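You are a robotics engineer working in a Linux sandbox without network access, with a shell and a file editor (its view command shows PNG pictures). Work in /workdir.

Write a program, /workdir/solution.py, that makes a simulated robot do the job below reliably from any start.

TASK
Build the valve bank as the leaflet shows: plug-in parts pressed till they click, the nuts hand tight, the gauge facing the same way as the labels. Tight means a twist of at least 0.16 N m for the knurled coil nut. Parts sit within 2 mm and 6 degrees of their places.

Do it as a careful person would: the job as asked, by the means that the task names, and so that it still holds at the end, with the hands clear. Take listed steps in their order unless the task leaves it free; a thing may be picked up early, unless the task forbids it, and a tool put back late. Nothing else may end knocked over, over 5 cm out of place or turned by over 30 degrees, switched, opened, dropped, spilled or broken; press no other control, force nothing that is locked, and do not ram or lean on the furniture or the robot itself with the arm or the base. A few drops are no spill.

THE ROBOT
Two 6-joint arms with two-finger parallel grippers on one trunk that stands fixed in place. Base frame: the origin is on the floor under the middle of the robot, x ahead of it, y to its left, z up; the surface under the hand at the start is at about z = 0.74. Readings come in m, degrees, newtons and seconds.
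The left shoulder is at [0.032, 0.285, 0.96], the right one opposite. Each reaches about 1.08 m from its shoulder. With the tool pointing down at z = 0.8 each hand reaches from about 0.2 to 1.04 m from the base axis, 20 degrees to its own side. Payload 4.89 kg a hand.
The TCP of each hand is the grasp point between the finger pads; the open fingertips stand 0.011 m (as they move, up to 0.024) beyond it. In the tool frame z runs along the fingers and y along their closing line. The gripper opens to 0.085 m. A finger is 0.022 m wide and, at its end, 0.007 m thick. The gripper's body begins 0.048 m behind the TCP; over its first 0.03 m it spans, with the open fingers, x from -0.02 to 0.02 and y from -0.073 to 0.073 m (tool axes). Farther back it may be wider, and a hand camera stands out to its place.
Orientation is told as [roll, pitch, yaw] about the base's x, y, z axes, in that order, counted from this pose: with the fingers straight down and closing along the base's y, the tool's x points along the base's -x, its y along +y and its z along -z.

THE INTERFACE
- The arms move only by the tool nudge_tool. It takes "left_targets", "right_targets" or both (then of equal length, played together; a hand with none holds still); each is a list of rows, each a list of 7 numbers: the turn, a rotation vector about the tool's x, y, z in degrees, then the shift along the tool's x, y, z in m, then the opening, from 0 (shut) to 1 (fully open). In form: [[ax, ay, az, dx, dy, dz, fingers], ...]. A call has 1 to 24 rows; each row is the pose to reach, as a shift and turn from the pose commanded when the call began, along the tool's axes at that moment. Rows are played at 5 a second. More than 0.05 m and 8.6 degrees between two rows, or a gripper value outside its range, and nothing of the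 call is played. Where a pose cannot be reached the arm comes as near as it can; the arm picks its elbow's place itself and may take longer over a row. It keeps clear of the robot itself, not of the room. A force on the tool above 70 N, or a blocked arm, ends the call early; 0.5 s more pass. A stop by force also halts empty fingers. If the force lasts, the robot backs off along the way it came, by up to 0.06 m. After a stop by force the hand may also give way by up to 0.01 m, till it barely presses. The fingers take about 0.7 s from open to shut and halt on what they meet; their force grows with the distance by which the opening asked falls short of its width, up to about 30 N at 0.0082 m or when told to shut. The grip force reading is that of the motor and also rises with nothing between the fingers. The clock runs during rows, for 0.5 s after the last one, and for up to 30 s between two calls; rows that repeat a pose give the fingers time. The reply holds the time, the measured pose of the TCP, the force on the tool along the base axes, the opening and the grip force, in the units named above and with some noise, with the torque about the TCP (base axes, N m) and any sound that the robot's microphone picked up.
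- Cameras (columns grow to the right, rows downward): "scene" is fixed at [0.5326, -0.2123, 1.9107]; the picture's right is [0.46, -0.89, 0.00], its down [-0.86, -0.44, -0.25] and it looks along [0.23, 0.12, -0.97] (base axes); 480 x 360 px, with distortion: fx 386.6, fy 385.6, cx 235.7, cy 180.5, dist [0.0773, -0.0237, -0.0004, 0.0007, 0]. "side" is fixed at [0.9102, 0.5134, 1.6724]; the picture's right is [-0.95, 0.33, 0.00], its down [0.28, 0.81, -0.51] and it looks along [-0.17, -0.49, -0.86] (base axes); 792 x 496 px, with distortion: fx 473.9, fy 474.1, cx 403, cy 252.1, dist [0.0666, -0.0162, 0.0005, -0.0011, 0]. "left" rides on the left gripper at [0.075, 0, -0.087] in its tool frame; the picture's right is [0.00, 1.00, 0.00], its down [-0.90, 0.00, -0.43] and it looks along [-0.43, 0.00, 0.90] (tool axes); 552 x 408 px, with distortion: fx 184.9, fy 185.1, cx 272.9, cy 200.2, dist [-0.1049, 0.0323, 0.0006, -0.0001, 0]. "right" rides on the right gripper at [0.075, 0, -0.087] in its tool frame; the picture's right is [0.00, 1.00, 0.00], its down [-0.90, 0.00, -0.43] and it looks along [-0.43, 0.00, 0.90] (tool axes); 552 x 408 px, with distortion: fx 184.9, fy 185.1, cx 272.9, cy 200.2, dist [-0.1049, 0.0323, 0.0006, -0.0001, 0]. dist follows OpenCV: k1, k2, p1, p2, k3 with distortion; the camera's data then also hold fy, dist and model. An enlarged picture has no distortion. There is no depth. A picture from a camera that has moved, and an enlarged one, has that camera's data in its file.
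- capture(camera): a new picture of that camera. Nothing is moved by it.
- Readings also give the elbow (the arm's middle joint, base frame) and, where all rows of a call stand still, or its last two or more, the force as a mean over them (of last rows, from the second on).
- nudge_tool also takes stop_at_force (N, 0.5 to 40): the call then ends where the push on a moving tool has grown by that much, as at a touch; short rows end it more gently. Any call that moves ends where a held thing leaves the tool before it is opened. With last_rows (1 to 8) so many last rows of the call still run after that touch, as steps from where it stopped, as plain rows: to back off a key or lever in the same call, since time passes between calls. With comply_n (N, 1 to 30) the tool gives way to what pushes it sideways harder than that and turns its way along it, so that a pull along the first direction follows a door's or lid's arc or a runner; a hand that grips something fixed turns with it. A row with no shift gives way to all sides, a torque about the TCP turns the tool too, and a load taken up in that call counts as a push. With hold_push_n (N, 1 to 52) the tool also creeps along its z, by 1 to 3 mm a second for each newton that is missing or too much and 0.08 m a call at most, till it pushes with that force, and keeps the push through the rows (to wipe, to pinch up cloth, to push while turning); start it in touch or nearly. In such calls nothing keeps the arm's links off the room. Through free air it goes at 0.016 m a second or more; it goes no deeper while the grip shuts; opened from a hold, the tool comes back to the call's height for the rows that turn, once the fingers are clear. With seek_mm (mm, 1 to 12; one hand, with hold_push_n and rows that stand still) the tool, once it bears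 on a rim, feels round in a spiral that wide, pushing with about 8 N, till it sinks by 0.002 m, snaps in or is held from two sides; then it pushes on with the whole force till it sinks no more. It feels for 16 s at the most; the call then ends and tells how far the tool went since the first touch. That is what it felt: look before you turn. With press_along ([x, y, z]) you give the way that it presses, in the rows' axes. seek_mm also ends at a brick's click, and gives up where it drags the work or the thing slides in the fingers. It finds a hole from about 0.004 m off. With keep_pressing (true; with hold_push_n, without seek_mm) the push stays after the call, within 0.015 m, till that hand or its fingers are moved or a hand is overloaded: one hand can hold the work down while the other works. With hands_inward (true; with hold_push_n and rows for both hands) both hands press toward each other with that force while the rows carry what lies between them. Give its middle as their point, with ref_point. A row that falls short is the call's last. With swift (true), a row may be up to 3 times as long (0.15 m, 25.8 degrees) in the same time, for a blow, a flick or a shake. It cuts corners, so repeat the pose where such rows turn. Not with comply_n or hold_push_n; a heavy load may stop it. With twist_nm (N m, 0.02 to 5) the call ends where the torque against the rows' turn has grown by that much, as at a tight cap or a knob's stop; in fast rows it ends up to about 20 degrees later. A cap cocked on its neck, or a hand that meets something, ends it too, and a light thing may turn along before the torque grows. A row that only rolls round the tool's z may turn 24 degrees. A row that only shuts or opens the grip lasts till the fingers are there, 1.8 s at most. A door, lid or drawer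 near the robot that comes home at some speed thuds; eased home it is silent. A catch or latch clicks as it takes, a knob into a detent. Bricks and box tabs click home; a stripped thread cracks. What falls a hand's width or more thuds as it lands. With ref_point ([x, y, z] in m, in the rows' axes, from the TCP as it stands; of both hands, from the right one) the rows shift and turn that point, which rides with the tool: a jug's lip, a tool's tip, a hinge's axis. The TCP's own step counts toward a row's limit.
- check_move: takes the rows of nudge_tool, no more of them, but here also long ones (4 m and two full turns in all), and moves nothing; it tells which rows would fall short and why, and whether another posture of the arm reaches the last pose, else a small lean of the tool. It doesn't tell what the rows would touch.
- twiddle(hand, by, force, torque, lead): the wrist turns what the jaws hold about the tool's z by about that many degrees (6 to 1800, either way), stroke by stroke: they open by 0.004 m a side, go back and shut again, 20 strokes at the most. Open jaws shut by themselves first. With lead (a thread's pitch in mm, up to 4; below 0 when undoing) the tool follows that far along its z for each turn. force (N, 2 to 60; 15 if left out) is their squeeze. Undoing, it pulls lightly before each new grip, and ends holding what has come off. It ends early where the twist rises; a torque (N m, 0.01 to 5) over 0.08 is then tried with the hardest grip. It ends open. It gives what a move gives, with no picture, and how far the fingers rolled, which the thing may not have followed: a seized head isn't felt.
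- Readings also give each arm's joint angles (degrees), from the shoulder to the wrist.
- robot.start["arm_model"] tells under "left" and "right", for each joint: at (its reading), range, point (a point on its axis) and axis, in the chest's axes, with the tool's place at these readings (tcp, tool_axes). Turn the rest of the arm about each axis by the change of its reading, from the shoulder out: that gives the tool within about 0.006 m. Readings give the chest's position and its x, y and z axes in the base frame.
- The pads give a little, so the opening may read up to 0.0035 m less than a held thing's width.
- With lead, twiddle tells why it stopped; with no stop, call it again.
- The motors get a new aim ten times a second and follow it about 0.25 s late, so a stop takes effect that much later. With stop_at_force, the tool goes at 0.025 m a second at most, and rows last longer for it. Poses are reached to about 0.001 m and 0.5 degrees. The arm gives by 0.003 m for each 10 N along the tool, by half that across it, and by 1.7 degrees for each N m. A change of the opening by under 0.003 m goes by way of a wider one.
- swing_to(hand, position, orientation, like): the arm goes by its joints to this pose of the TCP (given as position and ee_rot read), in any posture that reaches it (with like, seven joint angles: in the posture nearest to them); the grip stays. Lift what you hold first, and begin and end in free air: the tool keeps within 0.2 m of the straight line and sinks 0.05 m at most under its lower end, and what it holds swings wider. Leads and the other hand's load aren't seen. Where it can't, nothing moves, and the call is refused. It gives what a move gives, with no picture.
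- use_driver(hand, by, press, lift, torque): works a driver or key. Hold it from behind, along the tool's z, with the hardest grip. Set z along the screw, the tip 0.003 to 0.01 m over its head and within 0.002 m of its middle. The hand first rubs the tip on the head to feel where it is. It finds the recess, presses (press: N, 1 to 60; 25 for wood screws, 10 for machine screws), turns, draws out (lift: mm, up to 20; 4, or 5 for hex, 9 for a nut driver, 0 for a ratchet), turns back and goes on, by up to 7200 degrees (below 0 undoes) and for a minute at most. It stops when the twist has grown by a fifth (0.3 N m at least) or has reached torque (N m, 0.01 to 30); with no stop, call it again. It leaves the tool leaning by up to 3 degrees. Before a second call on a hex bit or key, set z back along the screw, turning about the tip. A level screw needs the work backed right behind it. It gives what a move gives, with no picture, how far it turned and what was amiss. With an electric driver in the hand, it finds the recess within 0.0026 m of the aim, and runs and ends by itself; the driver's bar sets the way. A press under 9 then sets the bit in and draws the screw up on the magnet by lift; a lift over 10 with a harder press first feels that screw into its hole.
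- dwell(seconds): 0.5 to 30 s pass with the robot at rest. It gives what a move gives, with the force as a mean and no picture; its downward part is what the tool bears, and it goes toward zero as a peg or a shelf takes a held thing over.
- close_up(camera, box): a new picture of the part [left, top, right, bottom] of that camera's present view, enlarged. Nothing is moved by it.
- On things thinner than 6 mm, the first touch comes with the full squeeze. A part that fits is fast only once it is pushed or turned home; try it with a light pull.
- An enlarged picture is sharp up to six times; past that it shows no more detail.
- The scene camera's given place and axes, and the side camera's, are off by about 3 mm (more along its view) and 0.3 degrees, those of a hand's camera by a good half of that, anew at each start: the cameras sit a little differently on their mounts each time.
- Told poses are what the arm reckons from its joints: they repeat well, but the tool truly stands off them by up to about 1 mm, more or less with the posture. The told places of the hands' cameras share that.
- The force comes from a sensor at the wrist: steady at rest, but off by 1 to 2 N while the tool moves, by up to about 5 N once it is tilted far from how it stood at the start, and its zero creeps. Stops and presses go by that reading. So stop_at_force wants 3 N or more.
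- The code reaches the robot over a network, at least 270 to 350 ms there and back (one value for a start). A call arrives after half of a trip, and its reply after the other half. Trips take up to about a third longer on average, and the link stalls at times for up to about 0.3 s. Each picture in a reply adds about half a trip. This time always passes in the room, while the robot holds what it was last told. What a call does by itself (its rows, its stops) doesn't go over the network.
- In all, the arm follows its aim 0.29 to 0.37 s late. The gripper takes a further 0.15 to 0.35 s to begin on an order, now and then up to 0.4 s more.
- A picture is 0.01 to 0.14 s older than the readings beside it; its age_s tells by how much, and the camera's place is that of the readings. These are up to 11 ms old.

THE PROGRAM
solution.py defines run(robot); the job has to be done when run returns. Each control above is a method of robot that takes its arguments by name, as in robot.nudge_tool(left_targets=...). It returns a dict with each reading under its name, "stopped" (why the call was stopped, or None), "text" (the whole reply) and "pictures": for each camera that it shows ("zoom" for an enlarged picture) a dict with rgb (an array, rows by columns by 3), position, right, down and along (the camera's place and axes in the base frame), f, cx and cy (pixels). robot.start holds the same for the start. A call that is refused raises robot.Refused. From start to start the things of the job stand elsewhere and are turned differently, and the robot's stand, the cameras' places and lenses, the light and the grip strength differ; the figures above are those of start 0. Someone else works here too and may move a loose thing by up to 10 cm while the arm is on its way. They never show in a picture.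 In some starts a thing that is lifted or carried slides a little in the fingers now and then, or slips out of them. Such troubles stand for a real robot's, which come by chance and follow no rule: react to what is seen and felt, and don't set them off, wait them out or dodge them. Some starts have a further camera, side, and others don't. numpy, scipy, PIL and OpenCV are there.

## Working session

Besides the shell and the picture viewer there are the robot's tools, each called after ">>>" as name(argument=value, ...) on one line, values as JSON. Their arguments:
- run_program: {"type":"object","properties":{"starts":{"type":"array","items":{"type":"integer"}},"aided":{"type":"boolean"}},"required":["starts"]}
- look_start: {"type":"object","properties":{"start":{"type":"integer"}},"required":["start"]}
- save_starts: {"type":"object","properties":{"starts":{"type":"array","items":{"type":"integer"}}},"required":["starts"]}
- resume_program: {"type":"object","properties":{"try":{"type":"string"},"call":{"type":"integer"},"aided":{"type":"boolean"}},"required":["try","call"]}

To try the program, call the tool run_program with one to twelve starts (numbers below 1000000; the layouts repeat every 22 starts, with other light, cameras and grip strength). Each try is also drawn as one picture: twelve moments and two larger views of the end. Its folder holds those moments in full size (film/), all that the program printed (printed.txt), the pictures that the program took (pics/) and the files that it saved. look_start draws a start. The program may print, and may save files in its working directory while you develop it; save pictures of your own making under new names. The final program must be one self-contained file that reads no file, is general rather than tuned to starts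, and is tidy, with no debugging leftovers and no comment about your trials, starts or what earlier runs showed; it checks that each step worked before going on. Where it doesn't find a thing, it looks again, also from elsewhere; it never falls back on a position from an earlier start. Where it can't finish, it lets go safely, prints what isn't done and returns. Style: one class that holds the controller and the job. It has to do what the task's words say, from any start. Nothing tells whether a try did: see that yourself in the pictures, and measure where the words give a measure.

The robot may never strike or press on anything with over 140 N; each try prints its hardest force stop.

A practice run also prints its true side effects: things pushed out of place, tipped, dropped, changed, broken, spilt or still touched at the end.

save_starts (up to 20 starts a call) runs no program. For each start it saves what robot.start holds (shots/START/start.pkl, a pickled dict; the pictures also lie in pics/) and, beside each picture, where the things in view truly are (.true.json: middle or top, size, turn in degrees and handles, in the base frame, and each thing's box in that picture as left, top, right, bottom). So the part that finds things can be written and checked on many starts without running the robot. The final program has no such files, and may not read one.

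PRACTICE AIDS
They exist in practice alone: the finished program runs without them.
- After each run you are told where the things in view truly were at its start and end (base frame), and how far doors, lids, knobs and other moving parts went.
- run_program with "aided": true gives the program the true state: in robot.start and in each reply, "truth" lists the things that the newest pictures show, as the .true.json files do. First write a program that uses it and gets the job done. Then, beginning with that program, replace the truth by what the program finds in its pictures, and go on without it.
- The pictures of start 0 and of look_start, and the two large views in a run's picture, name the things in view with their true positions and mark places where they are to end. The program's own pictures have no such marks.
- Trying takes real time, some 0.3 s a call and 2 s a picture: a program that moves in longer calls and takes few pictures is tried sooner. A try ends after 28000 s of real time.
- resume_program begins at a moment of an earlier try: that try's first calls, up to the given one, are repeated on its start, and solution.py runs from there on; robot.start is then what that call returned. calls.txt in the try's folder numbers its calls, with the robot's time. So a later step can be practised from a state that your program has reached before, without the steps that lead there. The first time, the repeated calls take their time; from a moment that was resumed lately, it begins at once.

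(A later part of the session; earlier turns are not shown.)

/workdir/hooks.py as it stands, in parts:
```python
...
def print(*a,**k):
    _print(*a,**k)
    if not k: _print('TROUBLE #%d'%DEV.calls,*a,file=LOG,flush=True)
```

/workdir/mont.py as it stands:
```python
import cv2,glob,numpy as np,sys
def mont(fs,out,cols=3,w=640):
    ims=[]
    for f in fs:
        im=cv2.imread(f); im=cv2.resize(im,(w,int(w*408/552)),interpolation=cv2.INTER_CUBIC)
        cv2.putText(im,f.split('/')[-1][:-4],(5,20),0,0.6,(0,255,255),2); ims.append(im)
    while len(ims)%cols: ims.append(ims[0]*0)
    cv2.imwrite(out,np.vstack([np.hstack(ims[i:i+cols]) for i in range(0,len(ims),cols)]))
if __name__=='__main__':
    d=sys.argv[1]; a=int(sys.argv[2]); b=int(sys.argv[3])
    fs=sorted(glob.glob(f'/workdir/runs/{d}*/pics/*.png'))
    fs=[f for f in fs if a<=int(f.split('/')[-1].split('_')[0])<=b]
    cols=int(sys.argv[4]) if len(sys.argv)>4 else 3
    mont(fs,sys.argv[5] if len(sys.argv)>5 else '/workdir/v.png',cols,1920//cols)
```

```bash
cd /workdir && cat src/f_plan.py hooks.py; ls runs | tail -5; ls runs/015_start13 | head -30
```

```text
# ---------------------------------------------------------------- keeping clear of things

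Trouble = RuntimeError
MAP_CORNER, MAP_SIZE = np.array([0.4, -1.0]), np.array([1000, 1750])
FITS = [Record(room=9, slack=6 * MM, cost=0), Record(room=5, slack=5 * MM, cost=0.15),
        Record(room=3, slack=3.5 * MM, cost=0.45), Record(room=1, slack=2 * MM, cost=1.3)]
TRAVEL_ROOM, ARM_RADIUS = 15, 45
HOVER = 0.045
ROW_SHIFT, ROW_TURN = 0.04, 8


def cells(points):
    return np.clip(np.round((points[..., :2] - MAP_CORNER) / MM).astype(int), 0, MAP_SIZE - 1)


def height_maps(things):
    """For each margin in mm, the height in each 1 mm cell of the (shape, pose) things widened by that margin."""
    heights = np.full(MAP_SIZE, TABLE, np.float32)
    for form, pose in things:
        extra = 8 * MM if form is LEAFLET else 0
        for corners, planes in zip(form.corners, form.planes):
            corners, planes = carry(pose, corners), planes @ inverse(pose)
            low, high = cells(corners.min(0) - extra), cells(corners.max(0) + extra) + 1
            places = np.mgrid[low[0]:high[0], low[1]:high[1]].transpose(1, 2, 0) * MM + MAP_CORNER
            rise = np.where(np.abs(planes[:, 2]) < 1e-4, 1e-4, planes[:, 2])
            levels = (extra - places @ planes[:, :2].T - planes[:, 3]) / rise
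            top, window = levels[..., rise > 0].min(-1), heights[low[0]:high[0], low[1]:high[1]]
            np.maximum(window, top, out=window, where=top >= levels[..., rise < 0].max(-1))
    maps, reached = {0: heights}, 0
    for room in sorted([tier.room for tier in FITS] + [TRAVEL_ROOM, ARM_RADIUS]):
        outline = cv2.MORPH_RECT if room == ARM_RADIUS else cv2.MORPH_ELLIPSE
        maps[room] = cv2.dilate(maps[reached], cv2.getStructuringElement(outline, (2 * (room - reached) + 1,) * 2))
        reached = room
    return maps


def height_over(heights, points):
    return points[..., 2] - heights[tuple(np.moveaxis(cells(points), -1, 0))]


@lru_cache(maxsize=None)
def gripper_points(gap_mm):
    form = gripper(gap_mm)
    return np.vstack([form.hull, form.points[::2], form.skin])


def arm_clear(maps, hand, pose):
    arm = posture(hand, pose)
    forearm_end = arm.knuckle + WRIST_ASIDE * arm.outer
    links = [(arm.wrist + 0.04 * pose[:3, 2], arm.wrist - 0.03 * pose[:3, 2]), (arm.wrist, arm.knuckle - 0.03 * arm.outward),
             (arm.knuckle, forearm_end + 0.03 * arm.outer), (forearm_end, arm.elbow)]
    return height_over(maps[ARM_RADIUS], np.vstack([np.linspace(a, b, 8) for a, b in links])).min() > (ARM_RADIUS + 10) * MM


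def hand_clear(maps, pose, gap, room):
    """Whether the gripper has that much room beside it, and beneath all but its fingers."""
    points = gripper_points(round(gap / MM))
    beneath = np.where(points[:, 2] > tip_reach(gap) - 0.03, 0, room * MM)
    return (height_over(maps[room], carry(pose, points)) > beneath).all()


def way_out(pose):
    """The steepest way up that runs along the finger pads."""
    return unit(Z - pose[2, 1] * pose[:3, 1])


def best_fit(maps, hand, poses, width):
    """The roomiest of the FITS with which the fingers can open at all these tool poses and leave the first."""
    poses = [*poses, moved(poses[0], 0.02 * way_out(poses[0]))]
    if all(arm_clear(maps, hand, pose) for pose in poses):
        for tier in FITS:
            if all(hand_clear(maps, pose, gap, tier.room) for pose in poses for gap in (width + 2 * tier.slack, width)):
                return tier
    return None


def easiest(maps, options, width):
    """Of several lists of tool poses, the one that a hand can best take: that hand, the poses and the fingers' slack."""
    ranked = [(np.mean(angle_of(-poses[0][2, 2]) / 20 + np.maximum(1 - arm.bend / 25, 0) + np.abs(arm.roll) / 900), hand, poses)
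              for poses, hand in product(options, SIDES) for arm in [posture(hand, np.array(poses))]
              if reachable(hand, np.array([*poses, moved(poses[0], HOVER * Z)])).all()]
    for _, hand, poses in sorted(ranked, key=lambda entry: entry[0]):
        if tier := best_fit(maps, hand, poses[::3] + poses[-1:], width):
            return hand, poses, tier.slack
    raise Trouble("no hand has room there")


def widest_stroke(maps, seat):
    """The hand, the tool poses and the fingers' slack for the best stroke that turns a nut at this seat."""
    choices = grips([Y], 25.6, 7.5 * Z, 4.5, LEANS[:5], aside=6.5)
    for span in (176, 128, 88, 48):
        with suppress(Trouble):
            return easiest(maps, [[seat @ turn(Z, middle + span / 2 - angle) @ grip.pose for angle in range(0, span + 1, ROW_TURN)]
                                  for grip in choices for middle in range(-60, 61, 15)], 0.0256)
    raise Trouble("no hand has room to turn the nut")


def straight(a, b, step=ROW_SHIFT, degrees=ROW_TURN):
    """The poses after a on the straight way to b."""
    count = int(max(length((b - a)[:3, 3]) / step, length(rotation_between(a, b)) / degrees)) + 1
    return [blend(a, b, share) for share in np.arange(1, count + 1) / count]


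def glide(hand, a, b):
    """Like straight, but the way round that the arm's last joint allows."""
    rolls = posture(hand, np.array([a, b])).roll

    def poses(count):
        return [with_roll(hand, frame(Y, (a + (b - a) * share)[:3, 2], (a + (b - a) * share)[:3, 3]),
                          np.interp(share, (0, 1), rolls)) for share in np.linspace(0, 1, count + 1)]

    rough = poses(8)
    turning = max(length(rotation_between(*pair)) for pair in zip(rough, rough[1:])) * 8
    return poses(int(max(length((b - a)[:3, 3]) / ROW_SHIFT, turning / ROW_TURN) * 1.05) + 1)[1:]


def route(maps, hand, start, goal, gap, load=np.zeros((0, 3))):
    """A free way for the tool: up, across over all loose things and down. load holds points of what it carries."""
    points = np.vstack([gripper_points(round(gap / MM)), load])
    lowest = TABLE + (0.08 if length((goal - start)[:2, 3]) > 0.03 else 0)

    def via(end, level, inward):
        return moved(end, Z * max(level - carry(end, points)[:, 2].min(), 0) - inward * posture(hand, end).ahead)

    def free(poses, room, beneath):
        return reachable(hand, np.array(poses), 7).all() and all(
            height_over(maps[room], carry(pose, points)).min() > beneath and arm_clear(maps, hand, pose) for pose in poses)

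    @lru_cache(maxsize=None)
    def leaves(number, level, inward):
        end = (start, goal)[number]
        above = via(end, level, inward)
        return free([above], TRAVEL_ROOM, 0.01) and (not inward or free(straight(end, above, 5 * MM), 3, 0))

    pulls = (0, 0.02, 0.05, 0.1, 0.2)
    for level, first, second in sorted(product(lowest + np.arange(0, 0.25, 0.015), pulls, pulls), key=sum):
        if leaves(0, level, first) and leaves(1, level, second):
            a, b = via(start, level, first), via(goal, level, second)
            across = glide(hand, a, b)
            if free(across + [blend(p, q, 0.5) for p, q in zip([a] + across, across)], TRAVEL_ROOM, 0.01):
                return [*straight(start, a), a, *across, b, *straight(b, goal)]
    return None


# ---------------------------------------------------------------- planning a part's way to its place

def free_places(maps, area):
    """A few places within the area's corners with room to set a part down, those that both arms reach first."""
    inside = cv2.fillConvexPoly(np.zeros(MAP_SIZE, np.uint8), cv2.convexHull(cells(area)[:, ::-1].astype(np.int32)), 1)
    room = cv2.distanceTransform(np.uint8(maps[0] < TABLE + MM), cv2.DIST_L2, 3)[::10, ::10] * MM
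    inland = cv2.distanceTransform(inside, cv2.DIST_L2, 3)[::10, ::10] * MM
    places = np.indices(room.shape).transpose(1, 2, 0) * 0.01 + MAP_CORNER
    left, right = (np.maximum(length(places - SHOULDER[:2] * [1, side]) - 0.85, 0) for side in SIDES.values())
    merit = np.where((room > 0.045) & (inland > 0), np.minimum(room, 0.08) + np.minimum(inland, 0.05) - right - left / 2, -np.inf)
    chosen = []
    while len(chosen) < 5 and np.isfinite(merit.max()):
        chosen.append(places[np.unravel_index(merit.argmax(), merit.shape)])
        merit[length(places - chosen[-1]) < 0.08] = -np.inf
    return [np.array([*place, TABLE]) for place in chosen]


def stopovers(kind, places, hole=None):
    """The poses in which a part may be set down on its way. The gauge may also stand loosely in its hole."""
    shunned = {"gasket": [1], "coil": [0, None], "nut": [0, None], "silencer": [1, 0.5], "coupling": [1, 0.5, 1],
               "gauge": [0, None, None, None]}
    stops = [Record(pose=resting(SHAPES[kind], down, place, yaw), cost=cost + 0.03 * number, seat=False, level=True)
             for (down, period), cost in zip(KINDS[kind].rests, shunned.get(kind, [0, 0.3, 0.3])) if cost is not None
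             for number, place in enumerate(places) for yaw in range(0, period, 20)]
    if kind == "gauge" and hole is not None:
        stops += [Record(pose=hole @ shift(z=5 * MM) @ turn(Z, yaw), cost=0.6, seat=False, level=False) for yaw in range(15, 360, 15)]
    return stops


def distinct(places):
    return [place for number, place in enumerate(places) if all(length((place - other)[:2]) > 0.06 for other in places[:number])]


def seatings(kind, seat):
    """The poses in which a part may be let go at its seat."""
    lift = {"gasket": 2 * MM, "nut": 8 * MM}.get(kind, 0)
    return [Record(pose=seat @ shift(z=lift) @ turn(Z, yaw), cost=0, seat=True) for yaw in range(0, 360, KINDS[kind].symmetry)]


def likenesses(part):
    """The poses that the part could equally be said to have."""
    poses = [part.pose]
    if part.kind in ("gasket", "coil", "nut"):
        middle = SHAPES[part.kind].middle
        poses.append(part.pose @ shift(*middle) @ turn(X, 180) @ shift(*-middle))
    if abs(part.pose[2, 2]) < 0.7 and KINDS[part.kind].symmetry < 90:
        poses = [pose @ turn(Z, wrap(np.degrees(np.arctan2(pose[2, 1], pose[2, 0])), 15)) for pose in poses]
    return [Record(pose=pose, cost=0, seat=False) for pose in poses]


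def stroke(kind, stop):
    """The poses that the part takes in the fingers at this stop: a nut is given its first turn on the stem."""
    return [stop.pose @ turn(Z, -angle) for angle in ((0, 30, 60, 90) if stop.seat and kind == "nut" else (0,))]


def grip_costs(kind, stop, hand, tool):
    """How much each grip is to be shunned at a stop, before the things around are reckoned with."""
    choices = KINDS[kind].grips
    tools = np.array(stroke(kind, stop))[:, None] @ np.array([grip.pose for grip in choices])
    raised = shift(z=HOVER + stop.seat * KINDS[kind].entry / 2) @ tools[:1]
    both = np.concatenate([tools, raised])
    tilt, arm = angle_of(-tools[0, :, 2, 2]), posture(hand, both)
    costs = stop.cost + (tilt / 45) ** 2 * (1 if stop.seat else 0.5) + np.array([grip.cost for grip in choices]) / 2
    costs += (np.maximum(1 - arm.bend.min(0) / 32, 0) + 0.1 * (arm.roll[0] / 90) ** 2 + 0.2 * (arm.lean[0] / 45) ** 2)
    if tool is not None:
        costs += 0.001 * angle_of((tools[0, :, :3, 1] @ tool[:3, 1])) + 0.1 * (length(tools[0, :, :3, 3] - tool[:3, 3]) > 0.08)
    level = stop.seat or np.abs(tools[0, :, 2, 1]) < 0.22
    return np.where(reachable(hand, both).all(0) & (tilt < 58) & level, costs, np.inf)


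def plan(maps, part, goals, between, tools):
    """The first move on the best way that brings a part to one of the goals, by way of the stops between if need be.

    Grips are tested against the things around only once they lie on the best way. tools holds each hand's pose.
    """
    starts, choices, form = likenesses(part), KINDS[part.kind].grips, SHAPES[part.kind]
    stops, hands = starts + between + goals, list(SIDES)
    costs = np.array([np.concatenate([grip_costs(part.kind, stop, hand, tools[hand] if number < len(starts) else None)
                                      for hand in hands]) for number, stop in enumerate(stops)], np.float32)
    fits = {}
    for _ in range(4000):
        reached = np.where(np.arange(len(stops)) < len(starts), 0, np.inf).astype(np.float32)
        layers = []
        for _ in range(4):
            holding = reached[:, None] + costs
            arriving = holding.min(0) + costs + 1
            reached = arriving.min(1)
            layers.append((holding, arriving, reached[-len(goals):].min()))
            if min(layer[2] for layer in layers) <= reached.min() + 1:
                break
        last = int(np.argmin([layer[2] for layer in layers]))
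        if np.isinf(layers[last][2]):
            return None
        target, moves = len(stops) - len(goals) + layers[last][1][-len(goals):].min(1).argmin(), []
        for holding, arriving, _ in layers[last::-1]:
            hold = arriving[target].argmin()
            moves.insert(0, (holding[:, hold].argmin(), hold, target))
            target = moves[0][0]
        untested = [(stop, hold) for source, hold, target in moves for stop in (source, target) if (stop, hold) not in fits]
        for stop, hold in untested:
            grip = choices[hold % len(choices)]
            poses = [pose @ grip.pose for pose in stroke(part.kind, stops[stop])]
            fits[stop, hold] = best_fit(maps, hands[hold // len(choices)], poses, grip.width)
            costs[stop, hold] += fits[stop, hold].cost if fits[stop, hold] else np.inf
        if untested:
            continue
        source, hold, target = moves[0]
        hand, grip = hands[hold // len(choices)], choices[hold % len(choices)]
        ends = [shift(z=HOVER) @ stops[stop].pose @ grip.pose for stop in (source, target)]
        if route(maps, hand, *ends, grip.width, carry(inverse(grip.pose), form.skin)):
            return Record(part=part, hand=hand, grip=grip, source=stops[source].pose, target=stops[target], cost=layers[last][2],
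                          taking=fits[source, hold].slack, leaving=fits[target, hold].slack, moves=len(moves))
        costs[target, hold] = np.inf
    return None

# ======== development hooks
import pickle,time,traceback
np.set_printoptions(precision=1,suppress=True,linewidth=200)
NAMES={id(v):k for k,v in SHAPES.items()}; NAMES[id(MANIFOLD)]='manifold'
LOG=open('log.txt','w'); DEV=Record(n=0,calls=0,last=None)
def log(*a): print(*a,file=LOG,flush=True)
def draw(view,form,pose,s=1.5):
    im=cv2.resize(view.rgb[:,:,::-1],None,fx=s,fy=s,interpolation=cv2.INTER_CUBIC)
    for u in model_edges(view,form,pose)[1]: cv2.circle(im,(int(round(((u[0]+.5)*s-.5)*16)),int(round(((u[1]+.5)*s-.5)*16))),10,(0,255,255),-1,cv2.LINE_AA,4)
    return im
def hook(name):
    def deco(f):
        old=getattr(Assembler,name); setattr(Assembler,name,lambda s,*a,**k:f(old,s,*a,**k)); return f
    return deco
@hook('call')
def _(old,s,control,**k):
    old(s,control,**k); DEV.calls+=1; r=s.reading; h=s.hand; import sys
    f=sys._getframe(2); who=[]
    while f and len(who)<3:
        if f.f_code.co_name not in('_','<lambda>','play'): who.append(f.f_code.co_name)
        f=f.f_back
    log('  #%d %.0fs'%(DEV.calls,r['time']),'<'.join(who),h[0],np.array(r[h+'_position'])*1000,np.array(r[h+'_ee_rot']),'F',np.array(r[h+'_wrist_force']),'Tz',r[h+'_ft_torque'][2],'gap %.1f'%(r[h+'_finger_gap']*1000),r[h+'_gripper_force'],r.get('heard') or '',(r['stopped'] or '')[:70])
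@hook('look')
def _(old,s,*a):
    v=old(s,*a); DEV.calls+=1; v.n=DEV.calls; return v
_fit=fit
def fit(views,form,pose,spread,axes=np.eye(4),reaches=(10,6,4,3,2,2)):
    T,q=_fit(views,form,pose,spread,axes,reaches)
    if len(views)==1 and not hasattr(views[0],'paint') and hasattr(views[0],'n'):
        v=views[0]; name=NAMES.get(id(form),'pads'); key=(v.n,name)
        if DEV.last is None or DEV.last[0]!=key or q>DEV.last[1]:
            DEV.last=(key,q); cv2.imwrite('o%04d_%s.jpg'%(v.n,name.replace(' ','')),draw(v,form,T))
            log('    fit#%d'%v.n,name,'%.2f'%q,T[:3,3]*1000,'d',(carry(T,form.middle)-carry(pose,form.middle))*1000,rotation_between(pose,T))
    return T,q
@hook('take')
def _(old,s,m):
    state={k:v for k,v in vars(s).items() if k not in('robot','reading','lenses','fixtures')}
    state['fixtures']=[([MANIFOLD is f,RACK is f,HOLDER is f,LEAFLET is f].index(True),p) for f,p in s.fixtures]
    state['lenses']={h:{k:(v if k!='rgb' else np.zeros(v.shape[:2]+(0,))) for k,v in L.items()} for h,L in s.lenses.items()}
    pickle.dump(state,open('state%04d.pkl'%DEV.calls,'wb'))
    a,b=m.source@m.grip.pose,m.target.pose@m.grip.pose
    log('TAKE after #%d'%DEV.calls,m.part.kind,m.hand,m.source[:3,3]*1000,'->',m.target.pose[:3,3]*1000,'seat' if m.target.seat else 'stop','tilt %.0f>%.0f w%.0f'%(angle_of(-a[2,2]),angle_of(-b[2,2]),m.grip.width*1000),'slack',m.taking*1000,m.leaving*1000,'cost %.2f'%m.cost,m.moves)
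    return old(s,m)
@hook('misfit')
def _(old,s,*a):
    r=old(s,*a); log('MISFIT',STEPS[a[0]][0],r and round(r*1000,1),s.sounds); return r
@hook('follow_slip')
def _(old,s):
    a=s.load.pose; old(s); b=s.load.pose; m=SHAPES[s.load.kind].middle
    if a is not b: log('SLIP',s.load.kind,(carry(b,m)-carry(a,m))*1000,rotation_between(a,b))
@hook('twist_about')
def _(old,s,p):
    r=old(s,p); log('    twist %.3f'%r); return r
for _n in('search','survey'):
    @hook(_n)
    def _(old,s,*a):
        old(s,*a); log('LOOSE',[(p.kind,(p.pose[:3,3]*1000).round().tolist(),round(float(p.pose[2,2]),1),round(float(getattr(p,'merit',0)),2)) for p in s.loose],'missing',s.missing())
@hook('withdraw')
def _(old,s):
    log('WITHDRAW'); return old(s)
_print=print
def print(*a,**k):
    _print(*a,**k)
    if not k: _print('TROUBLE #%d'%DEV.calls,*a,file=LOG,flush=True)
014_start18
014_start19
014_start20
014_start21
015_start13
calls.txt
film
film.png
log.txt
o0004_pads.jpg
o0007_pads.jpg
o0010_pads.jpg
o0013_pads.jpg
o0017_pads.jpg
o0020_pads.jpg
o0023_pads.jpg
o0026_pads.jpg
o0029_pads.jpg
o0032_pads.jpg
o0035_gasket.jpg
o0037_gasket.jpg
o0039_gasket.jpg
o0042_gasket.jpg
o0043_manifold.jpg
o0048_manifold.jpg
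o0049_gasket.jpg
o0052_gasket.jpg
o0054_gasket.jpg
o0056_gasket.jpg
o0059_gasket.jpg
o0060_manifold.jpg
o0068_manifold.jpg
o0069_gasket.jpg
o0072_gasket.jpg
o0074_gasket.jpg
```

```bash
cd /workdir && grep -n "TAKE\|MISFIT\|SLIP\|TROUBLE" runs/015_start13/log.txt | head -70; awk '/TAKE after #268/,/#303 /' runs/015_start13/log.txt | cut -c1-220
```

```text
24:TAKE after #32 gasket right [ 703.4 -259.7  757. ] -> [850.1 -83.2 770. ] seat tilt 0>0 w32 slack 5.0 6.0 cost 1.26 1
48:MISFIT gasket 0.8 []
49:TAKE after #49 gasket right [ 708.9 -203.8  757. ] -> [ 850.2 -141.2  770. ] seat tilt 0>0 w32 slack 5.0 6.0 cost 1.26 1
77:MISFIT gasket 0.6 []
78:TAKE after #69 gasket right [ 714.8 -148.2  757. ] -> [ 850.3 -199.2  770. ] seat tilt 0>0 w32 slack 5.0 6.0 cost 1.26 1
92:SLIP gasket [-0.5  0.   0.7] [ 0.1 -0.3 -0. ]
101:MISFIT gasket 0.9 []
102:TAKE after #87 gasket right [720.5 -92.7 757. ] -> [ 850.4 -257.2  770. ] seat tilt 0>0 w32 slack 5.0 6.0 cost 1.26 1
115:SLIP gasket [-0.4 -0.   0.5] [-0.1 -0.4  0. ]
126:MISFIT gasket 0.5 []
127:TAKE after #107 red valve left [857.5 190.8 740. ] -> [850.1 -83.2 771. ] seat tilt 12>12 w30 slack 6.0 6.0 cost 1.38 1
141:SLIP red valve [-0.3 -0.   0.8] [-0.1 -0.8  0. ]
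164:MISFIT red valve 0.5 ['snap']
165:TAKE after #141 blue valve right [640.8  -9.2 740. ] -> [ 850.2 -141.2  771. ] seat tilt 12>12 w30 slack 6.0 3.5 cost 1.81 1
201:MISFIT blue valve 0.3 ['snap']
202:TAKE after #176 green valve right [774.2 102.1 740. ] -> [ 850.3 -199.2  771. ] seat tilt 12>12 w30 slack 6.0 3.5 cost 1.86 1
233:MISFIT green valve 0.3 ['snap']
234:TAKE after #205 blanking block right [ 747.5 -359.3  740. ] -> [ 850.4 -257.2  771. ] seat tilt 0>0 w52 slack 6.0 5.0 cost 1.39 1
245:SLIP blanking block [0.4 0.1 3.6] [-0.   2.3  0. ]
253:MISFIT blanking block 0.3 ['snap']
254:TAKE after #222 coil left [719.2 259.8 740. ] -> [850.1 -83.2 797. ] seat tilt 12>12 w32 slack 6.0 6.0 cost 1.28 1
277:MISFIT coil 0.2 []
278:TAKE after #244 coil right [871.5  88.8 740. ] -> [ 850.2 -141.2  797. ] seat tilt 20>20 w32 slack 6.0 6.0 cost 1.47 1
303:MISFIT coil 0.5 []
304:TAKE after #268 coil left [927.8 282.2 740. ] -> [ 850.3 -199.2  797. ] seat tilt 28>28 w32 slack 6.0 5.0 cost 2.10 1
338:TROUBLE #301 Step 11, coil: the coil doesn't go in
355:TAKE after #317 coil left [929.4 281.7 740. ] -> [ 850.3 -199.2  797. ] seat tilt 28>28 w32 slack 6.0 5.0 cost 2.10 1
386:TROUBLE #347 Step 11, coil: the coil doesn't go in
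401:TAKE after #361 coil left [928.9 281.4 740. ] -> [ 850.3 -199.2  797. ] seat tilt 28>28 w32 slack 6.0 5.0 cost 2.10 1
434:TROUBLE #393 Step 11, coil: the coil doesn't go in
448:TAKE after #406 coil left [929.4 281.4 740. ] -> [ 850.3 -199.2  797. ] seat tilt 28>28 w32 slack 6.0 5.0 cost 2.10 1
479:TROUBLE #436 Step 11, coil: the coil doesn't go in
495:TAKE after #451 coil left [929.9 281.6 740. ] -> [ 850.3 -199.2  797. ] seat tilt 28>28 w32 slack 6.0 5.0 cost 2.10 1
499:TROUBLE #454 Step 11, coil: the coil isn't where it was
506:TAKE after #459 coil left [971.2 224.3 740. ] -> [ 850.3 -199.2  797. ] seat tilt 28>28 w32 slack 6.0 5.0 cost 2.10 1
538:TROUBLE #490 Step 11, coil: the coil doesn't go in
554:TAKE after #505 coil left [971.8 224.4 740. ] -> [ 850.3 -199.2  797. ] seat tilt 28>28 w32 slack 6.0 5.0 cost 2.10 1
587:TROUBLE #537 Step 11, coil: the coil doesn't go in
601:TAKE after #550 coil left [971.8 224.6 740. ] -> [ 850.3 -199.2  797. ] seat tilt 28>28 w32 slack 6.0 5.0 cost 2.10 1
612:SLIP coil [1.2 0.1 1.5] [ 0.1 -0.1 -0. ]
632:TROUBLE #579 Step 11, coil: the coil doesn't go in
648:TAKE after #594 coil left [973.2 224.1 740. ] -> [ 850.3 -199.2  797. ] seat tilt 28>28 w32 slack 6.0 5.0 cost 2.10 1
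680:TROUBLE #625 Step 11, coil: the coil doesn't go in
696:TAKE after #640 coil left [973.2 223.9 740. ] -> [ 850.3 -199.2  797. ] seat tilt 28>28 w32 slack 6.0 5.0 cost 2.10 1
730:TROUBLE #673 Step 11, coil: the coil doesn't go in
743:TAKE after #685 coil left [974.  223.1 740. ] -> [ 850.3 -199.2  797. ] seat tilt 28>28 w32 slack 6.0 5.0 cost 2.10 1
773:TROUBLE #714 Step 11, coil: the coil doesn't go in
774:TROUBLE #714 Stopped: it went wrong too often
783:TROUBLE #721 Not done: coil, nut, nut, nut, silencer, silencer, coupling, gauge
TAKE after #268 coil left [927.8 282.2 740. ] -> [ 850.3 -199.2  797. ] seat tilt 28>28 w32 slack 6.0 5.0 cost 2.10 1
  #269 474s travel<use<take r [ 447.6 -578.2 1048.6] [ 0.2 -0.1 -0.1] F [0.  0.4 0. ] Tz 0.01 gap 44.5 0.1  
  #270 475s move<settle<travel r [ 450.5 -580.9 1049.8] [0.2 0.  0. ] F [ 0.2 -0.1 -0.2] Tz 0.02 gap 44.5 0.1  
  #271 480s travel<take<advance l [920.5 284.2 816. ] [  0.4 -27.9  -1.2] F [ 0.3  1.8 -0.2] Tz -0.14 gap 44.1 0.1  
  #272 481s move<settle<travel l [919.8 282.8 817.6] [ -0.2 -28.3  -0.9] F [ 0.7  2.  -0.5] Tz -0.15 gap 44.1 0.1  
    fit#273 coil 0.52 [928.1 282.4 739.5] d [ 0.3  0.2 -0.5] [0.  0.  1.2]
  #274 483s move<settle<take l [921.1 282.2 816.6] [ -0.1 -27.7   0.2] F [ 0.6  2.3 -0.5] Tz -0.16 gap 44.1 0.1  
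  #275 485s move<lower<take l [920.3 282.3 772.1] [  0.2 -28.2   0.5] F [0.3 1.8 0.2] Tz -0.14 gap 44.1 0.1  
    fit#276 coil 0.51 [929.  282.3 739.3] d [ 0.9 -0.  -0.3] [ 0.   0.  -0.4]
  #277 488s fingers<take<advance l [920.2 282.2 771.9] [  0.2 -28.2   0.5] F [0.2 2.  0.4] Tz -0.14 gap 32.0 20.6  
    fit#278 coil 0.60 [930.1 282.3 738.8] d [0.6 0.1 0. ] [-0.1 -2.5 -0. ]
  #279 490s rise<take<advance l [920.3 282.3 816.8] [  0.2 -28.2   0.5] F [ 0.5  2.4 -1.3] Tz -0.18 gap 32.0 20.3  
  #280 495s travel<bring<enter l [ 844.6 -191.   887.2] [ -0.4 -28.1 -59.7] F [ 2.1  1.4 -1.3] Tz -0.17 gap 32.0 21.0  
  #281 496s move<settle<travel l [ 846.6 -192.6  886.9] [  0.4 -28.1 -60.1] F [ 1.1  1.3 -0.9] Tz -0.11 gap 32.0 20.8  
    fit#282 coil 0.60 [ 851.4 -201.1  854. ] d [0.  0.2 0. ] [-0.1  0.1 -0. ]
    fit#283 manifold 0.53 [ 852.1 -170.4  768.3] d [ 1.9 -0.2  0.3] [-0. -0.  0.]
  #284 498s move<enter<install l [ 847.6 -191.6  874.7] [  0.  -28.5 -59.9] F [ 1.9  1.5 -0.8] Tz -0.16 gap 32.0 21.1  
  #285 500s move<settle<enter l [ 847.8 -191.7  873.8] [  0.  -28.4 -59.9] F [ 1.9  1.3 -1.1] Tz -0.15 gap 32.0 20.8  
  #286 502s move<lower<enter l [ 846.5 -192.3  856.3] [ -0.1 -27.6 -59.8] F [-0.4  1.1 -1.7] Tz -0.14 gap 32.0 20.7  stopped in row 8 (left hand): the force on the tool changed by as much
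  #287 503s move<enter<install l [ 847.8 -191.7  888. ] [  0.  -27.7 -59.9] F [ 2.1  1.2 -1.3] Tz -0.15 gap 32.0 20.7  
  #288 504s move<settle<travel l [ 845.8 -191.3  886.9] [  0.  -28.4 -59.9] F [ 2.3  1.4 -0.9] Tz -0.18 gap 32.0 20.9  
    fit#289 coil 0.59 [ 850.7 -200.   853.9] d [0.  0.1 0. ] [-0.   0.1 -0. ]
    fit#290 manifold 0.52 [ 852.2 -170.3  768.3] d [ 1.9 -0.1  0.3] [-0. -0.  0.]
  #291 507s move<enter<install l [ 847.9 -191.8  874.4] [  0.  -28.4 -59.9] F [ 1.6  1.2 -1.1] Tz -0.13 gap 32.0 20.7  
  #292 508s move<lower<enter l [ 847.3 -192.   868.3] [  0.  -28.4 -59.9] F [ 1.6  0.9 -1.4] Tz -0.12 gap 32.0 21.0  stopped in row 5 (left hand): the force on the tool changed by as much
  #293 510s move<enter<install l [ 847.9 -192.   886.6] [  0.  -28.4 -59.9] F [ 1.9  1.  -1.6] Tz -0.16 gap 32.0 21.1  
  #294 511s move<settle<travel l [ 845.9 -191.6  887.3] [  0.  -28.4 -59.9] F [ 1.9  1.4 -1.7] Tz -0.17 gap 32.0 21.2  
    fit#295 coil 0.60 [ 850.9 -200.4  854.4] d [0.1 0.1 0. ] [-0.1  0.1 -0. ]
    fit#296 manifold 0.53 [ 852.2 -170.3  768.3] d [ 2.  -0.1  0.3] [-0. -0.  0.]
  #297 513s move<enter<install l [ 848.1 -192.4  874.2] [  0.  -27.8 -59.9] F [ 1.8  1.3 -0.9] Tz -0.14 gap 32.0 20.7  
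  #298 514s move<settle<enter l [ 847.4 -191.3  873.9] [  0.  -28.5 -59.9] F [ 1.9  1.  -0.7] Tz -0.14 gap 32.0 21.3  
  #299 515s move<settle<enter l [ 847.8 -192.   874.3] [  0.  -28.4 -59.9] F [ 1.8  0.8 -1. ] Tz -0.14 gap 32.0 21.0  
  #300 517s move<lower<enter l [ 847.7 -192.   868.2] [  0.  -28.3 -59.9] F [ 1.8  1.5 -1.5] Tz -0.14 gap 32.0 20.5  stopped in row 5 (left hand): the force on the tool changed by as much
  #301 518s move<enter<install l [ 847.9 -192.   887.6] [  0.  -27.7 -59.9] F [ 1.7  1.3 -1.8] Tz -0.14 gap 32.0 20.6  
TROUBLE #301 Step 11, coil: the coil doesn't go in
WITHDRAW
  #302 520s move<withdraw<build l [ 847.9 -192.3  906.4] [  0.  -27.7 -59.9] F [ 1.9  1.2 -1.5] Tz -0.15 gap 32.0 21.5  
  #303 524s travel<put_back<withdraw l [920.8 282.9 816.7] [ -0.1 -28.2  -0.3] F [ 0.4  2.2 -0.8] Tz -0.16 gap 32.0 20.7  
```

```bash
cd /workdir && cat om.py | head -30; ls runs/015_start13/o027* runs/015_start13/o028*; sed -n 254,303p runs/015_start13/log.txt | cut -c1-200
```

```text
import sys,glob
from mont import mont
fs=sorted(glob.glob(f'/workdir/runs/{sys.argv[1]}*/o[0-9]*.png'))
fs=[f for f in fs if int(sys.argv[2])<=int(f.split('/')[-1][1:4])<=int(sys.argv[3])]
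c=int(sys.argv[4]); mont(fs,'/workdir/v.png',c,min(1920//c,800))
runs/015_start13/o0273_coil.jpg
runs/015_start13/o0276_coil.jpg
runs/015_start13/o0278_coil.jpg
runs/015_start13/o0282_coil.jpg
runs/015_start13/o0283_manifold.jpg
runs/015_start13/o0289_coil.jpg
TAKE after #222 coil left [719.2 259.8 740. ] -> [850.1 -83.2 797. ] seat tilt 12>12 w32 slack 6.0 6.0 cost 1.28 1
  #223 391s travel<use<take r [ 451.  -581.  1050.1] [0.1 0.2 0. ] F [0.  0.4 0.2] Tz 0.02 gap 61.6 0.1  
  #224 393s fingers<travel<take l [ 449.9  580.  1050.2] [ 0.2  0.2 -0.1] F [0.  0.5 0.3] Tz 0.01 gap 43.7 0.0  
  #225 397s travel<take<advance l [715.4 259.5 818.4] [  0.1 -12.   -0.6] F [0.1 1.  0.4] Tz -0.02 gap 43.7 0.1  
    fit#226 coil 0.73 [719.7 260.4 739.7] d [ 0.5  0.6 -0.3] [0.  0.  2.9]
  #227 399s move<settle<take l [716.9 260.8 819.5] [  0.1 -12.    2.3] F [-0.1  1.1 -0.2] Tz -0.03 gap 43.7 0.1  
  #228 402s move<lower<take l [716.2 259.9 773.5] [  0.1 -12.    2.2] F [-0.2  1.   0.5] Tz -0.04 gap 43.7 0.0  
    fit#229 coil 0.56 [719.6 260.1 739.7] d [-0.2 -0.3 -0.1] [0.  0.  2.1]
  #230 405s fingers<take<advance l [716.1 260.  773.6] [ -0.3 -11.9   2.3] F [0.3 1.  0.7] Tz -0.04 gap 32.0 20.9  
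    fit#231 coil 0.72 [719.9 260.  739.6] d [0.2 0.  0.1] [ 0.1 -1.7  0. ]
  #232 407s rise<take<advance l [715.6 260.4 818.3] [ -0.3 -11.9   2.3] F [ 0.2  1.2 -1.2] Tz -0.04 gap 32.0 21.1  
  #233 410s travel<bring<enter l [848.2 -81.4 886.8] [  0.2 -12.2 -29.6] F [ 0.4  1.2 -1.2] Tz -0.03 gap 32.0 20.9  
    fit#234 coil 0.74 [851.8 -83.4 853. ] d [ 0.1 -0.  -0.1] [-0.1 -0.1  0. ]
    fit#235 manifold 0.91 [ 849.9 -170.5  767.9] d [-0.4 -0.3 -0.1] [-0.   0.   0.1]
  #236 413s move<enter<install l [846.9 -82.4 875.4] [  0.1 -11.7 -30. ] F [ 0.8  1.  -0.5] Tz -0.04 gap 32.0 20.5  
  #237 414s move<settle<enter l [847.1 -81.9 874. ] [ -0.2 -12.3 -30. ] F [ 0.8  1.2 -0.7] Tz -0.03 gap 32.0 21.1  
  #238 415s move<settle<enter l [846.8 -80.9 875.5] [  0.2 -11.6 -29.5] F [ 0.7  1.1 -0.7] Tz -0.04 gap 32.0 21.1  
  #239 416s move<settle<enter l [846.3 -81.9 874.2] [ -0.3 -12.3 -30.1] F [ 0.7  1.2 -1. ] Tz -0.05 gap 32.0 21.0  
  #240 420s move<lower<enter l [847.1 -81.7 831. ] [  0.1 -12.1 -29.8] F [0.6 1.  1.9] Tz -0.03 gap 32.0 20.9  
  #241 422s fingers<let_go<install l [847.  -81.7 829.8] [  0.1 -12.1 -29.8] F [0.6 1.3 0.3] Tz -0.05 gap 44.1 0.1  
  #242 424s rise<let_go<install l [846.9 -81.8 873.8] [  0.1 -12.1 -29.8] F [ 0.5  0.9 -0.6] Tz -0.05 gap 44.1 0.1  
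    fit#243 manifold 0.91 [ 850.1 -170.5  767.8] d [-0.2 -0.3 -0.2] [-0.   0.   0.1]
    fit#244 coil 0.84 [850.4 -83.8 796.7] d [ 0.2 -0.1 -0.1] [-0.9 -1.2  0.2]
MISFIT coil 0.2 []
TAKE after #244 coil right [871.5  88.8 740. ] -> [ 850.2 -141.2  797. ] seat tilt 20>20 w32 slack 6.0 6.0 cost 1.47 1
  #245 431s travel<use<take l [ 449.8  579.3 1052.6] [-0.1  0.1  0. ] F [0.2 0.3 0.1] Tz 0.0 gap 44.1 0.1  
  #246 432s travel<use<take l [ 450.1  579.4 1052.7] [-0.1  0.1  0. ] F [0.2 0.7 0.1] Tz 0.0 gap 44.1 0.0  
  #247 433s move<settle<travel l [ 450.   579.4 1050.1] [-0.1  0.1 -0.1] F [0.1 0.4 0.2] Tz 0.0 gap 44.1 0.1  
  #248 435s fingers<travel<take r [ 451.  -581.3 1050.2] [0.1 0.2 0. ] F [0.2 0.5 0.5] Tz 0.01 gap 43.7 0.0  
  #249 441s travel<take<advance r [864.9  89.9 845.5] [  0.2 -19.8   0.5] F [ 0.  -1.4 -0.8] Tz 0.13 gap 43.7 0.1  
  #250 442s travel<take<advance r [865.3  89.2 820.4] [  0.3 -20.    0.5] F [ 0.1 -1.2 -0.8] Tz 0.11 gap 43.7 0.1  
  #251 443s move<settle<travel r [866.6  89.2 817.9] [ -0.2 -19.8   0.7] F [ 0.4 -1.3 -0.3] Tz 0.11 gap 43.7 0.1  
    fit#252 coil 0.59 [871.8  89.  740.7] d [0.3 0.2 0.7] [ 0.   0.  -0.7]
  #253 445s move<settle<take r [865.5  89.2 819.3] [  0.2 -20.5  -0.5] F [ 0.4 -1.4 -0.6] Tz 0.11 gap 43.7 0.1  
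  #254 448s move<lower<take r [866.3  88.3 774.1] [ -0.3 -19.8   0.2] F [ 0.2 -1.2  0. ] Tz 0.12 gap 43.7 0.1  
    fit#255 coil 0.53 [871.5  89.  741. ] d [-0.3 -0.   0.3] [ 0.   0.  -0.3]
  #256 450s fingers<take<advance r [866.3  88.3 774.3] [ -0.2 -19.8   0.2] F [ 0.3 -1.4 -0.4] Tz 0.12 gap 32.0 20.7  
    fit#257 coil 0.72 [872.2  88.3 740.8] d [-0.2  0.  -0.3] [ 0.  -2.2  0. ]
  #258 452s rise<take<advance r [866.2  88.  818.3] [ -0.3 -19.8   0.2] F [ 0.3 -1.5 -1.7] Tz 0.11 gap 32.0 20.9  
  #259 456s travel<bring<enter r [ 847.1 -145.3  887.2] [ -0.1 -19.8  60.1] F [ 0.8 -1.  -1.1] Tz 0.1 gap 32.0 20.8  
    fit#260 coil 0.72 [ 850.3 -140.5  853.8] d [-0. -0. -0.] [ 0. -0. -0.]
    fit#261 manifold 0.92 [ 850.  -170.2  768.5] d [-0.3 -0.   0.5] [ 0.  -0.  -0.1]
  #262 458s move<enter<install r [ 847.3 -146.   874.6] [ -0.1 -19.9  60.1] F [ 0.7 -1.1 -1.3] Tz 0.12 gap 32.0 20.3  
  #263 463s move<lower<enter r [ 847.5 -145.3  830.9] [ -0.1 -19.9  60.1] F [ 0.4 -1.2  2. ] Tz 0.12 gap 32.0 20.4  
  #264 464s move<relieve<let_go r [ 847.5 -145.3  830.9] [ -0.1 -19.9  60.1] F [ 1.1 -1.   2.6] Tz 0.13 gap 32.0 21.3  
  #265 465s fingers<let_go<install r [ 847.7 -145.2  830. ] [  0.4 -19.8  59.9] F [ 0.7 -1.  -0.4] Tz 0.1 gap 44.5 0.1  
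  #266 467s rise<let_go<install r [ 847.3 -145.6  874.8] [  0.4 -19.7  59.9] F [ 0.5 -1.2 -0.5] Tz 0.09 gap 44.5 0.1  
    fit#267 manifold 0.92 [ 849.7 -170.2  768.5] d [-0.5 -0.   0.5] [ 0.  -0.  -0.1]
    fit#268 coil 0.78 [ 850.  -141.   797.9] d [ 0.1 -0.2  0.5] [ 1.5 -0.8 -0.3]
MISFIT coil 0.5 []
```

```bash
cd /workdir && cat mont.py; cat > om.py <<'E'
import sys,glob
from mont import mont
fs=sorted(glob.glob(f'/workdir/runs/{sys.argv[1]}*/o[0-9]*.jpg'))
sel=[]
for a in sys.argv[3:]:
    lo,hi=(a.split('-')*2)[:2]
    sel+=[f for f in fs if int(lo)<=int(f.split('/')[-1][1:5])<=int(hi)]
c=int(sys.argv[2]); mont(sel,'/workdir/v.png',c,min(1800//c,828)); print([f.split('/')[-1] for f in sel])
E
python3 om.py 015_start13 2 276 278 282 283
```

```text
import cv2,glob,numpy as np,sys
def mont(fs,out,cols=3,w=640):
    ims=[]
    for f in fs:
        im=cv2.imread(f); im=cv2.resize(im,(w,int(w*408/552)),interpolation=cv2.INTER_CUBIC)
        cv2.putText(im,f.split('/')[-1][:-4],(5,20),0,0.6,(0,255,255),2); ims.append(im)
    while len(ims)%cols: ims.append(ims[0]*0)
    cv2.imwrite(out,np.vstack([np.hstack(ims[i:i+cols]) for i in range(0,len(ims),cols)]))
if __name__=='__main__':
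    d=sys.argv[1]; a=int(sys.argv[2]); b=int(sys.argv[3])
    fs=sorted(glob.glob(f'/workdir/runs/{d}*/pics/*.png'))
    fs=[f for f in fs if a<=int(f.split('/')[-1].split('_')[0])<=b]
    cols=int(sys.argv[4]) if len(sys.argv)>4 else 3
    mont(fs,sys.argv[5] if len(sys.argv)>5 else '/workdir/v.png',cols,1920//cols)
['o0276_coil.jpg', 'o0278_coil.jpg', 'o0282_coil.jpg', 'o0283_manifold.jpg']
```

View /workdir/v.png

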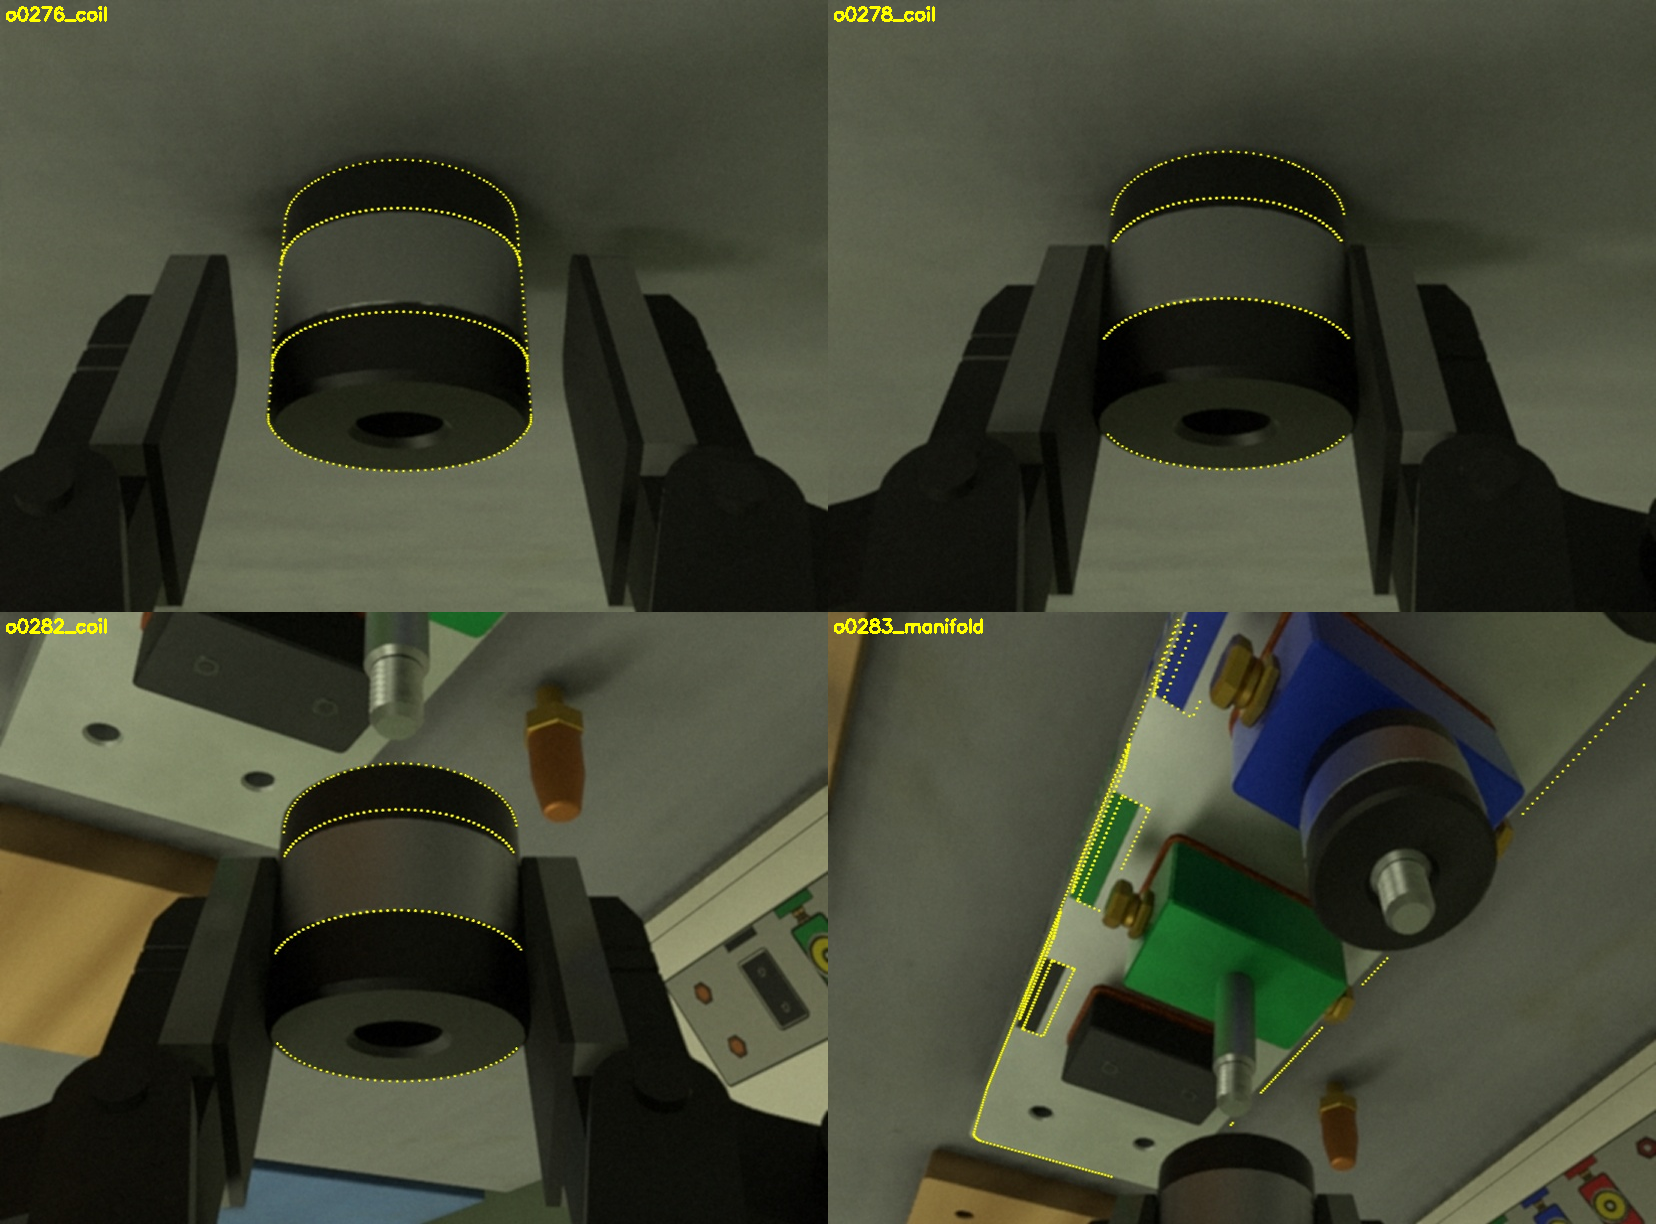

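```bash
cd /workdir && sed -n 234,253p runs/015_start13/log.txt | cut -c1-200; ls runs/015_start13/o02[01]*; ls -la --time-style=full-iso runs/015_start13 | head -8; ls runs/015_start13/pics | head -5; cat runs/015_start13/pics/$(ls runs/015_start13/pics | grep json | sed -n 20p); du -sh runs; df -h /workdir
```

```text
TAKE after #205 blanking block right [ 747.5 -359.3  740. ] -> [ 850.4 -257.2  771. ] seat tilt 0>0 w52 slack 6.0 5.0 cost 1.39 1
  #206 359s fingers<travel<take r [ 845.9 -198.8  848.6] [  0.4 -12.2   0.2] F [ 0.2 -0.6 -0.4] Tz 0.05 gap 63.6 0.1  
  #207 362s travel<take<advance r [ 747.2 -360.1  809.6] [ -0.2  -0.3 -35.6] F [-0.3 -0.1  0.8] Tz 0.03 gap 63.6 0.1  
    fit#208 blanking block 0.98 [ 747.5 -359.2  740.3] d [-0.   0.1  0.3] [ 0.   0.  -0.1]
  #209 365s move<lower<take r [ 747.6 -359.   765.3] [  0.1   0.3 -35.1] F [ 0.4 -0.1  0.6] Tz 0.04 gap 63.6 0.0  
    fit#210 blanking block 0.98 [ 747.6 -359.   740.8] d [0.1 0.1 0.4] [0. 0. 0.]
  #211 368s fingers<take<advance r [ 747.4 -359.   765. ] [  0.1   0.3 -35.1] F [-0.1  0.1  0.2] Tz 0.03 gap 51.9 21.0  
    fit#212 blanking block 0.95 [ 747.8 -358.9  740.5] d [ 0.  -0.  -0.1] [-0.1 -0.1 -0. ]
  #213 370s rise<take<advance r [ 747.5 -359.   810.7] [  0.1   0.3 -35.1] F [ 0.2 -0.1  0. ] Tz 0.01 gap 51.9 20.9  
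  #214 375s travel<bring<enter r [ 850.9 -256.8  819.1] [-0.4  0.5 90.1] F [ 0.   0.  -0.2] Tz 0.03 gap 51.9 20.8  
    fit#215 blanking block 0.89 [ 851.1 -257.8  790.7] d [-0.  -0.5 -3.6] [-2.3 -0.  -0. ]
SLIP blanking block [0.4 0.1 3.6] [-0.   2.3  0. ]
    fit#216 manifold 0.91 [ 849.8 -170.   768.4] d [-0.4  0.2  0.4] [ 0.  0. -0.]
  #217 378s move<enter<install r [ 849.6 -257.7  810.3] [ 0.2 -1.9 90.2] F [-0.1 -0.3 -0.1] Tz 0.02 gap 51.9 21.0  
  #218 381s move<lower<enter r [ 850.  -257.7  800.7] [ 0.  -2.1 89.8] F [0.1 1.2 0.1] Tz 0.0 gap 51.9 20.4 snap stopped in row 10 (right hand): the force on the tool changed by as mu
  #219 382s fingers<let_go<install r [ 850.  -257.7  800.7] [ 0.  -2.1 89.8] F [0.2 0.3 0.2] Tz 0.03 gap 61.6 0.1  
  #220 384s rise<let_go<install r [ 849.7 -257.5  845.6] [ 0.  -2.1 89.8] F [-0.1 -0.2  0.2] Tz 0.01 gap 61.6 0.1  
    fit#221 manifold 0.92 [ 850.  -170.   768.6] d [-0.2  0.2  0.6] [ 0.  -0.  -0.1]
    fit#222 blanking block 0.93 [ 849.9 -257.   771.8] d [-0.1 -0.   0.3] [ 0.1  0.  -0.1]
MISFIT blanking block 0.3 ['snap']
runs/015_start13/o0204_manifold.jpg
runs/015_start13/o0205_greenvalve.jpg
runs/015_start13/o0208_blankingblock.jpg
runs/015_start13/o0210_blankingblock.jpg
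runs/015_start13/o0212_blankingblock.jpg
runs/015_start13/o0215_blankingblock.jpg
runs/015_start13/o0216_manifold.jpg
total 20424
drwxr-xr-x  4 agent agent   12288 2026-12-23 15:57:05.539322849 +0000 .
drwxr-xr-x 36 agent agent    4096 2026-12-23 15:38:55.283270728 +0000 ..
-rw-r--r--  1 agent agent   16198 1970-01-01 00:00:00.000000000 +0000 calls.txt
drwxr-xr-x  2 agent agent    4096 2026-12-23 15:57:05.279322836 +0000 film
-rw-r--r--  1 agent agent 1214705 1970-01-01 00:00:00.000000000 +0000 film.png
-rw-r--r--  1 agent agent   87913 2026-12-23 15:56:45.652726361 +0000 log.txt
-rw-r--r--  1 agent agent  107465 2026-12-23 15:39:05.783056704 +0000 o0004_pads.jpg
000_left.json
000_left.png
000_right.json
000_right.png
000_scene.json
{"position": [0.8631, -0.4417, 1.0521], "right": [-0.0035, 1.0, 0.0004], "down": [0.8121, 0.0026, 0.5834], "along": [0.5834, 0.0024, -0.8122], "f": 405.3, "cx": 276.8, "cy": 87.3, "age_s": 0.017}645M	runs
Filesystem      Size  Used Avail Use% Mounted on
/dev/vda        252G  2.3G   79G   3% /
```

```bash
cd /workdir && python3 om.py 015_start13 2 212 215 99 101
```

```text
['o0212_blankingblock.jpg', 'o0215_blankingblock.jpg']
```

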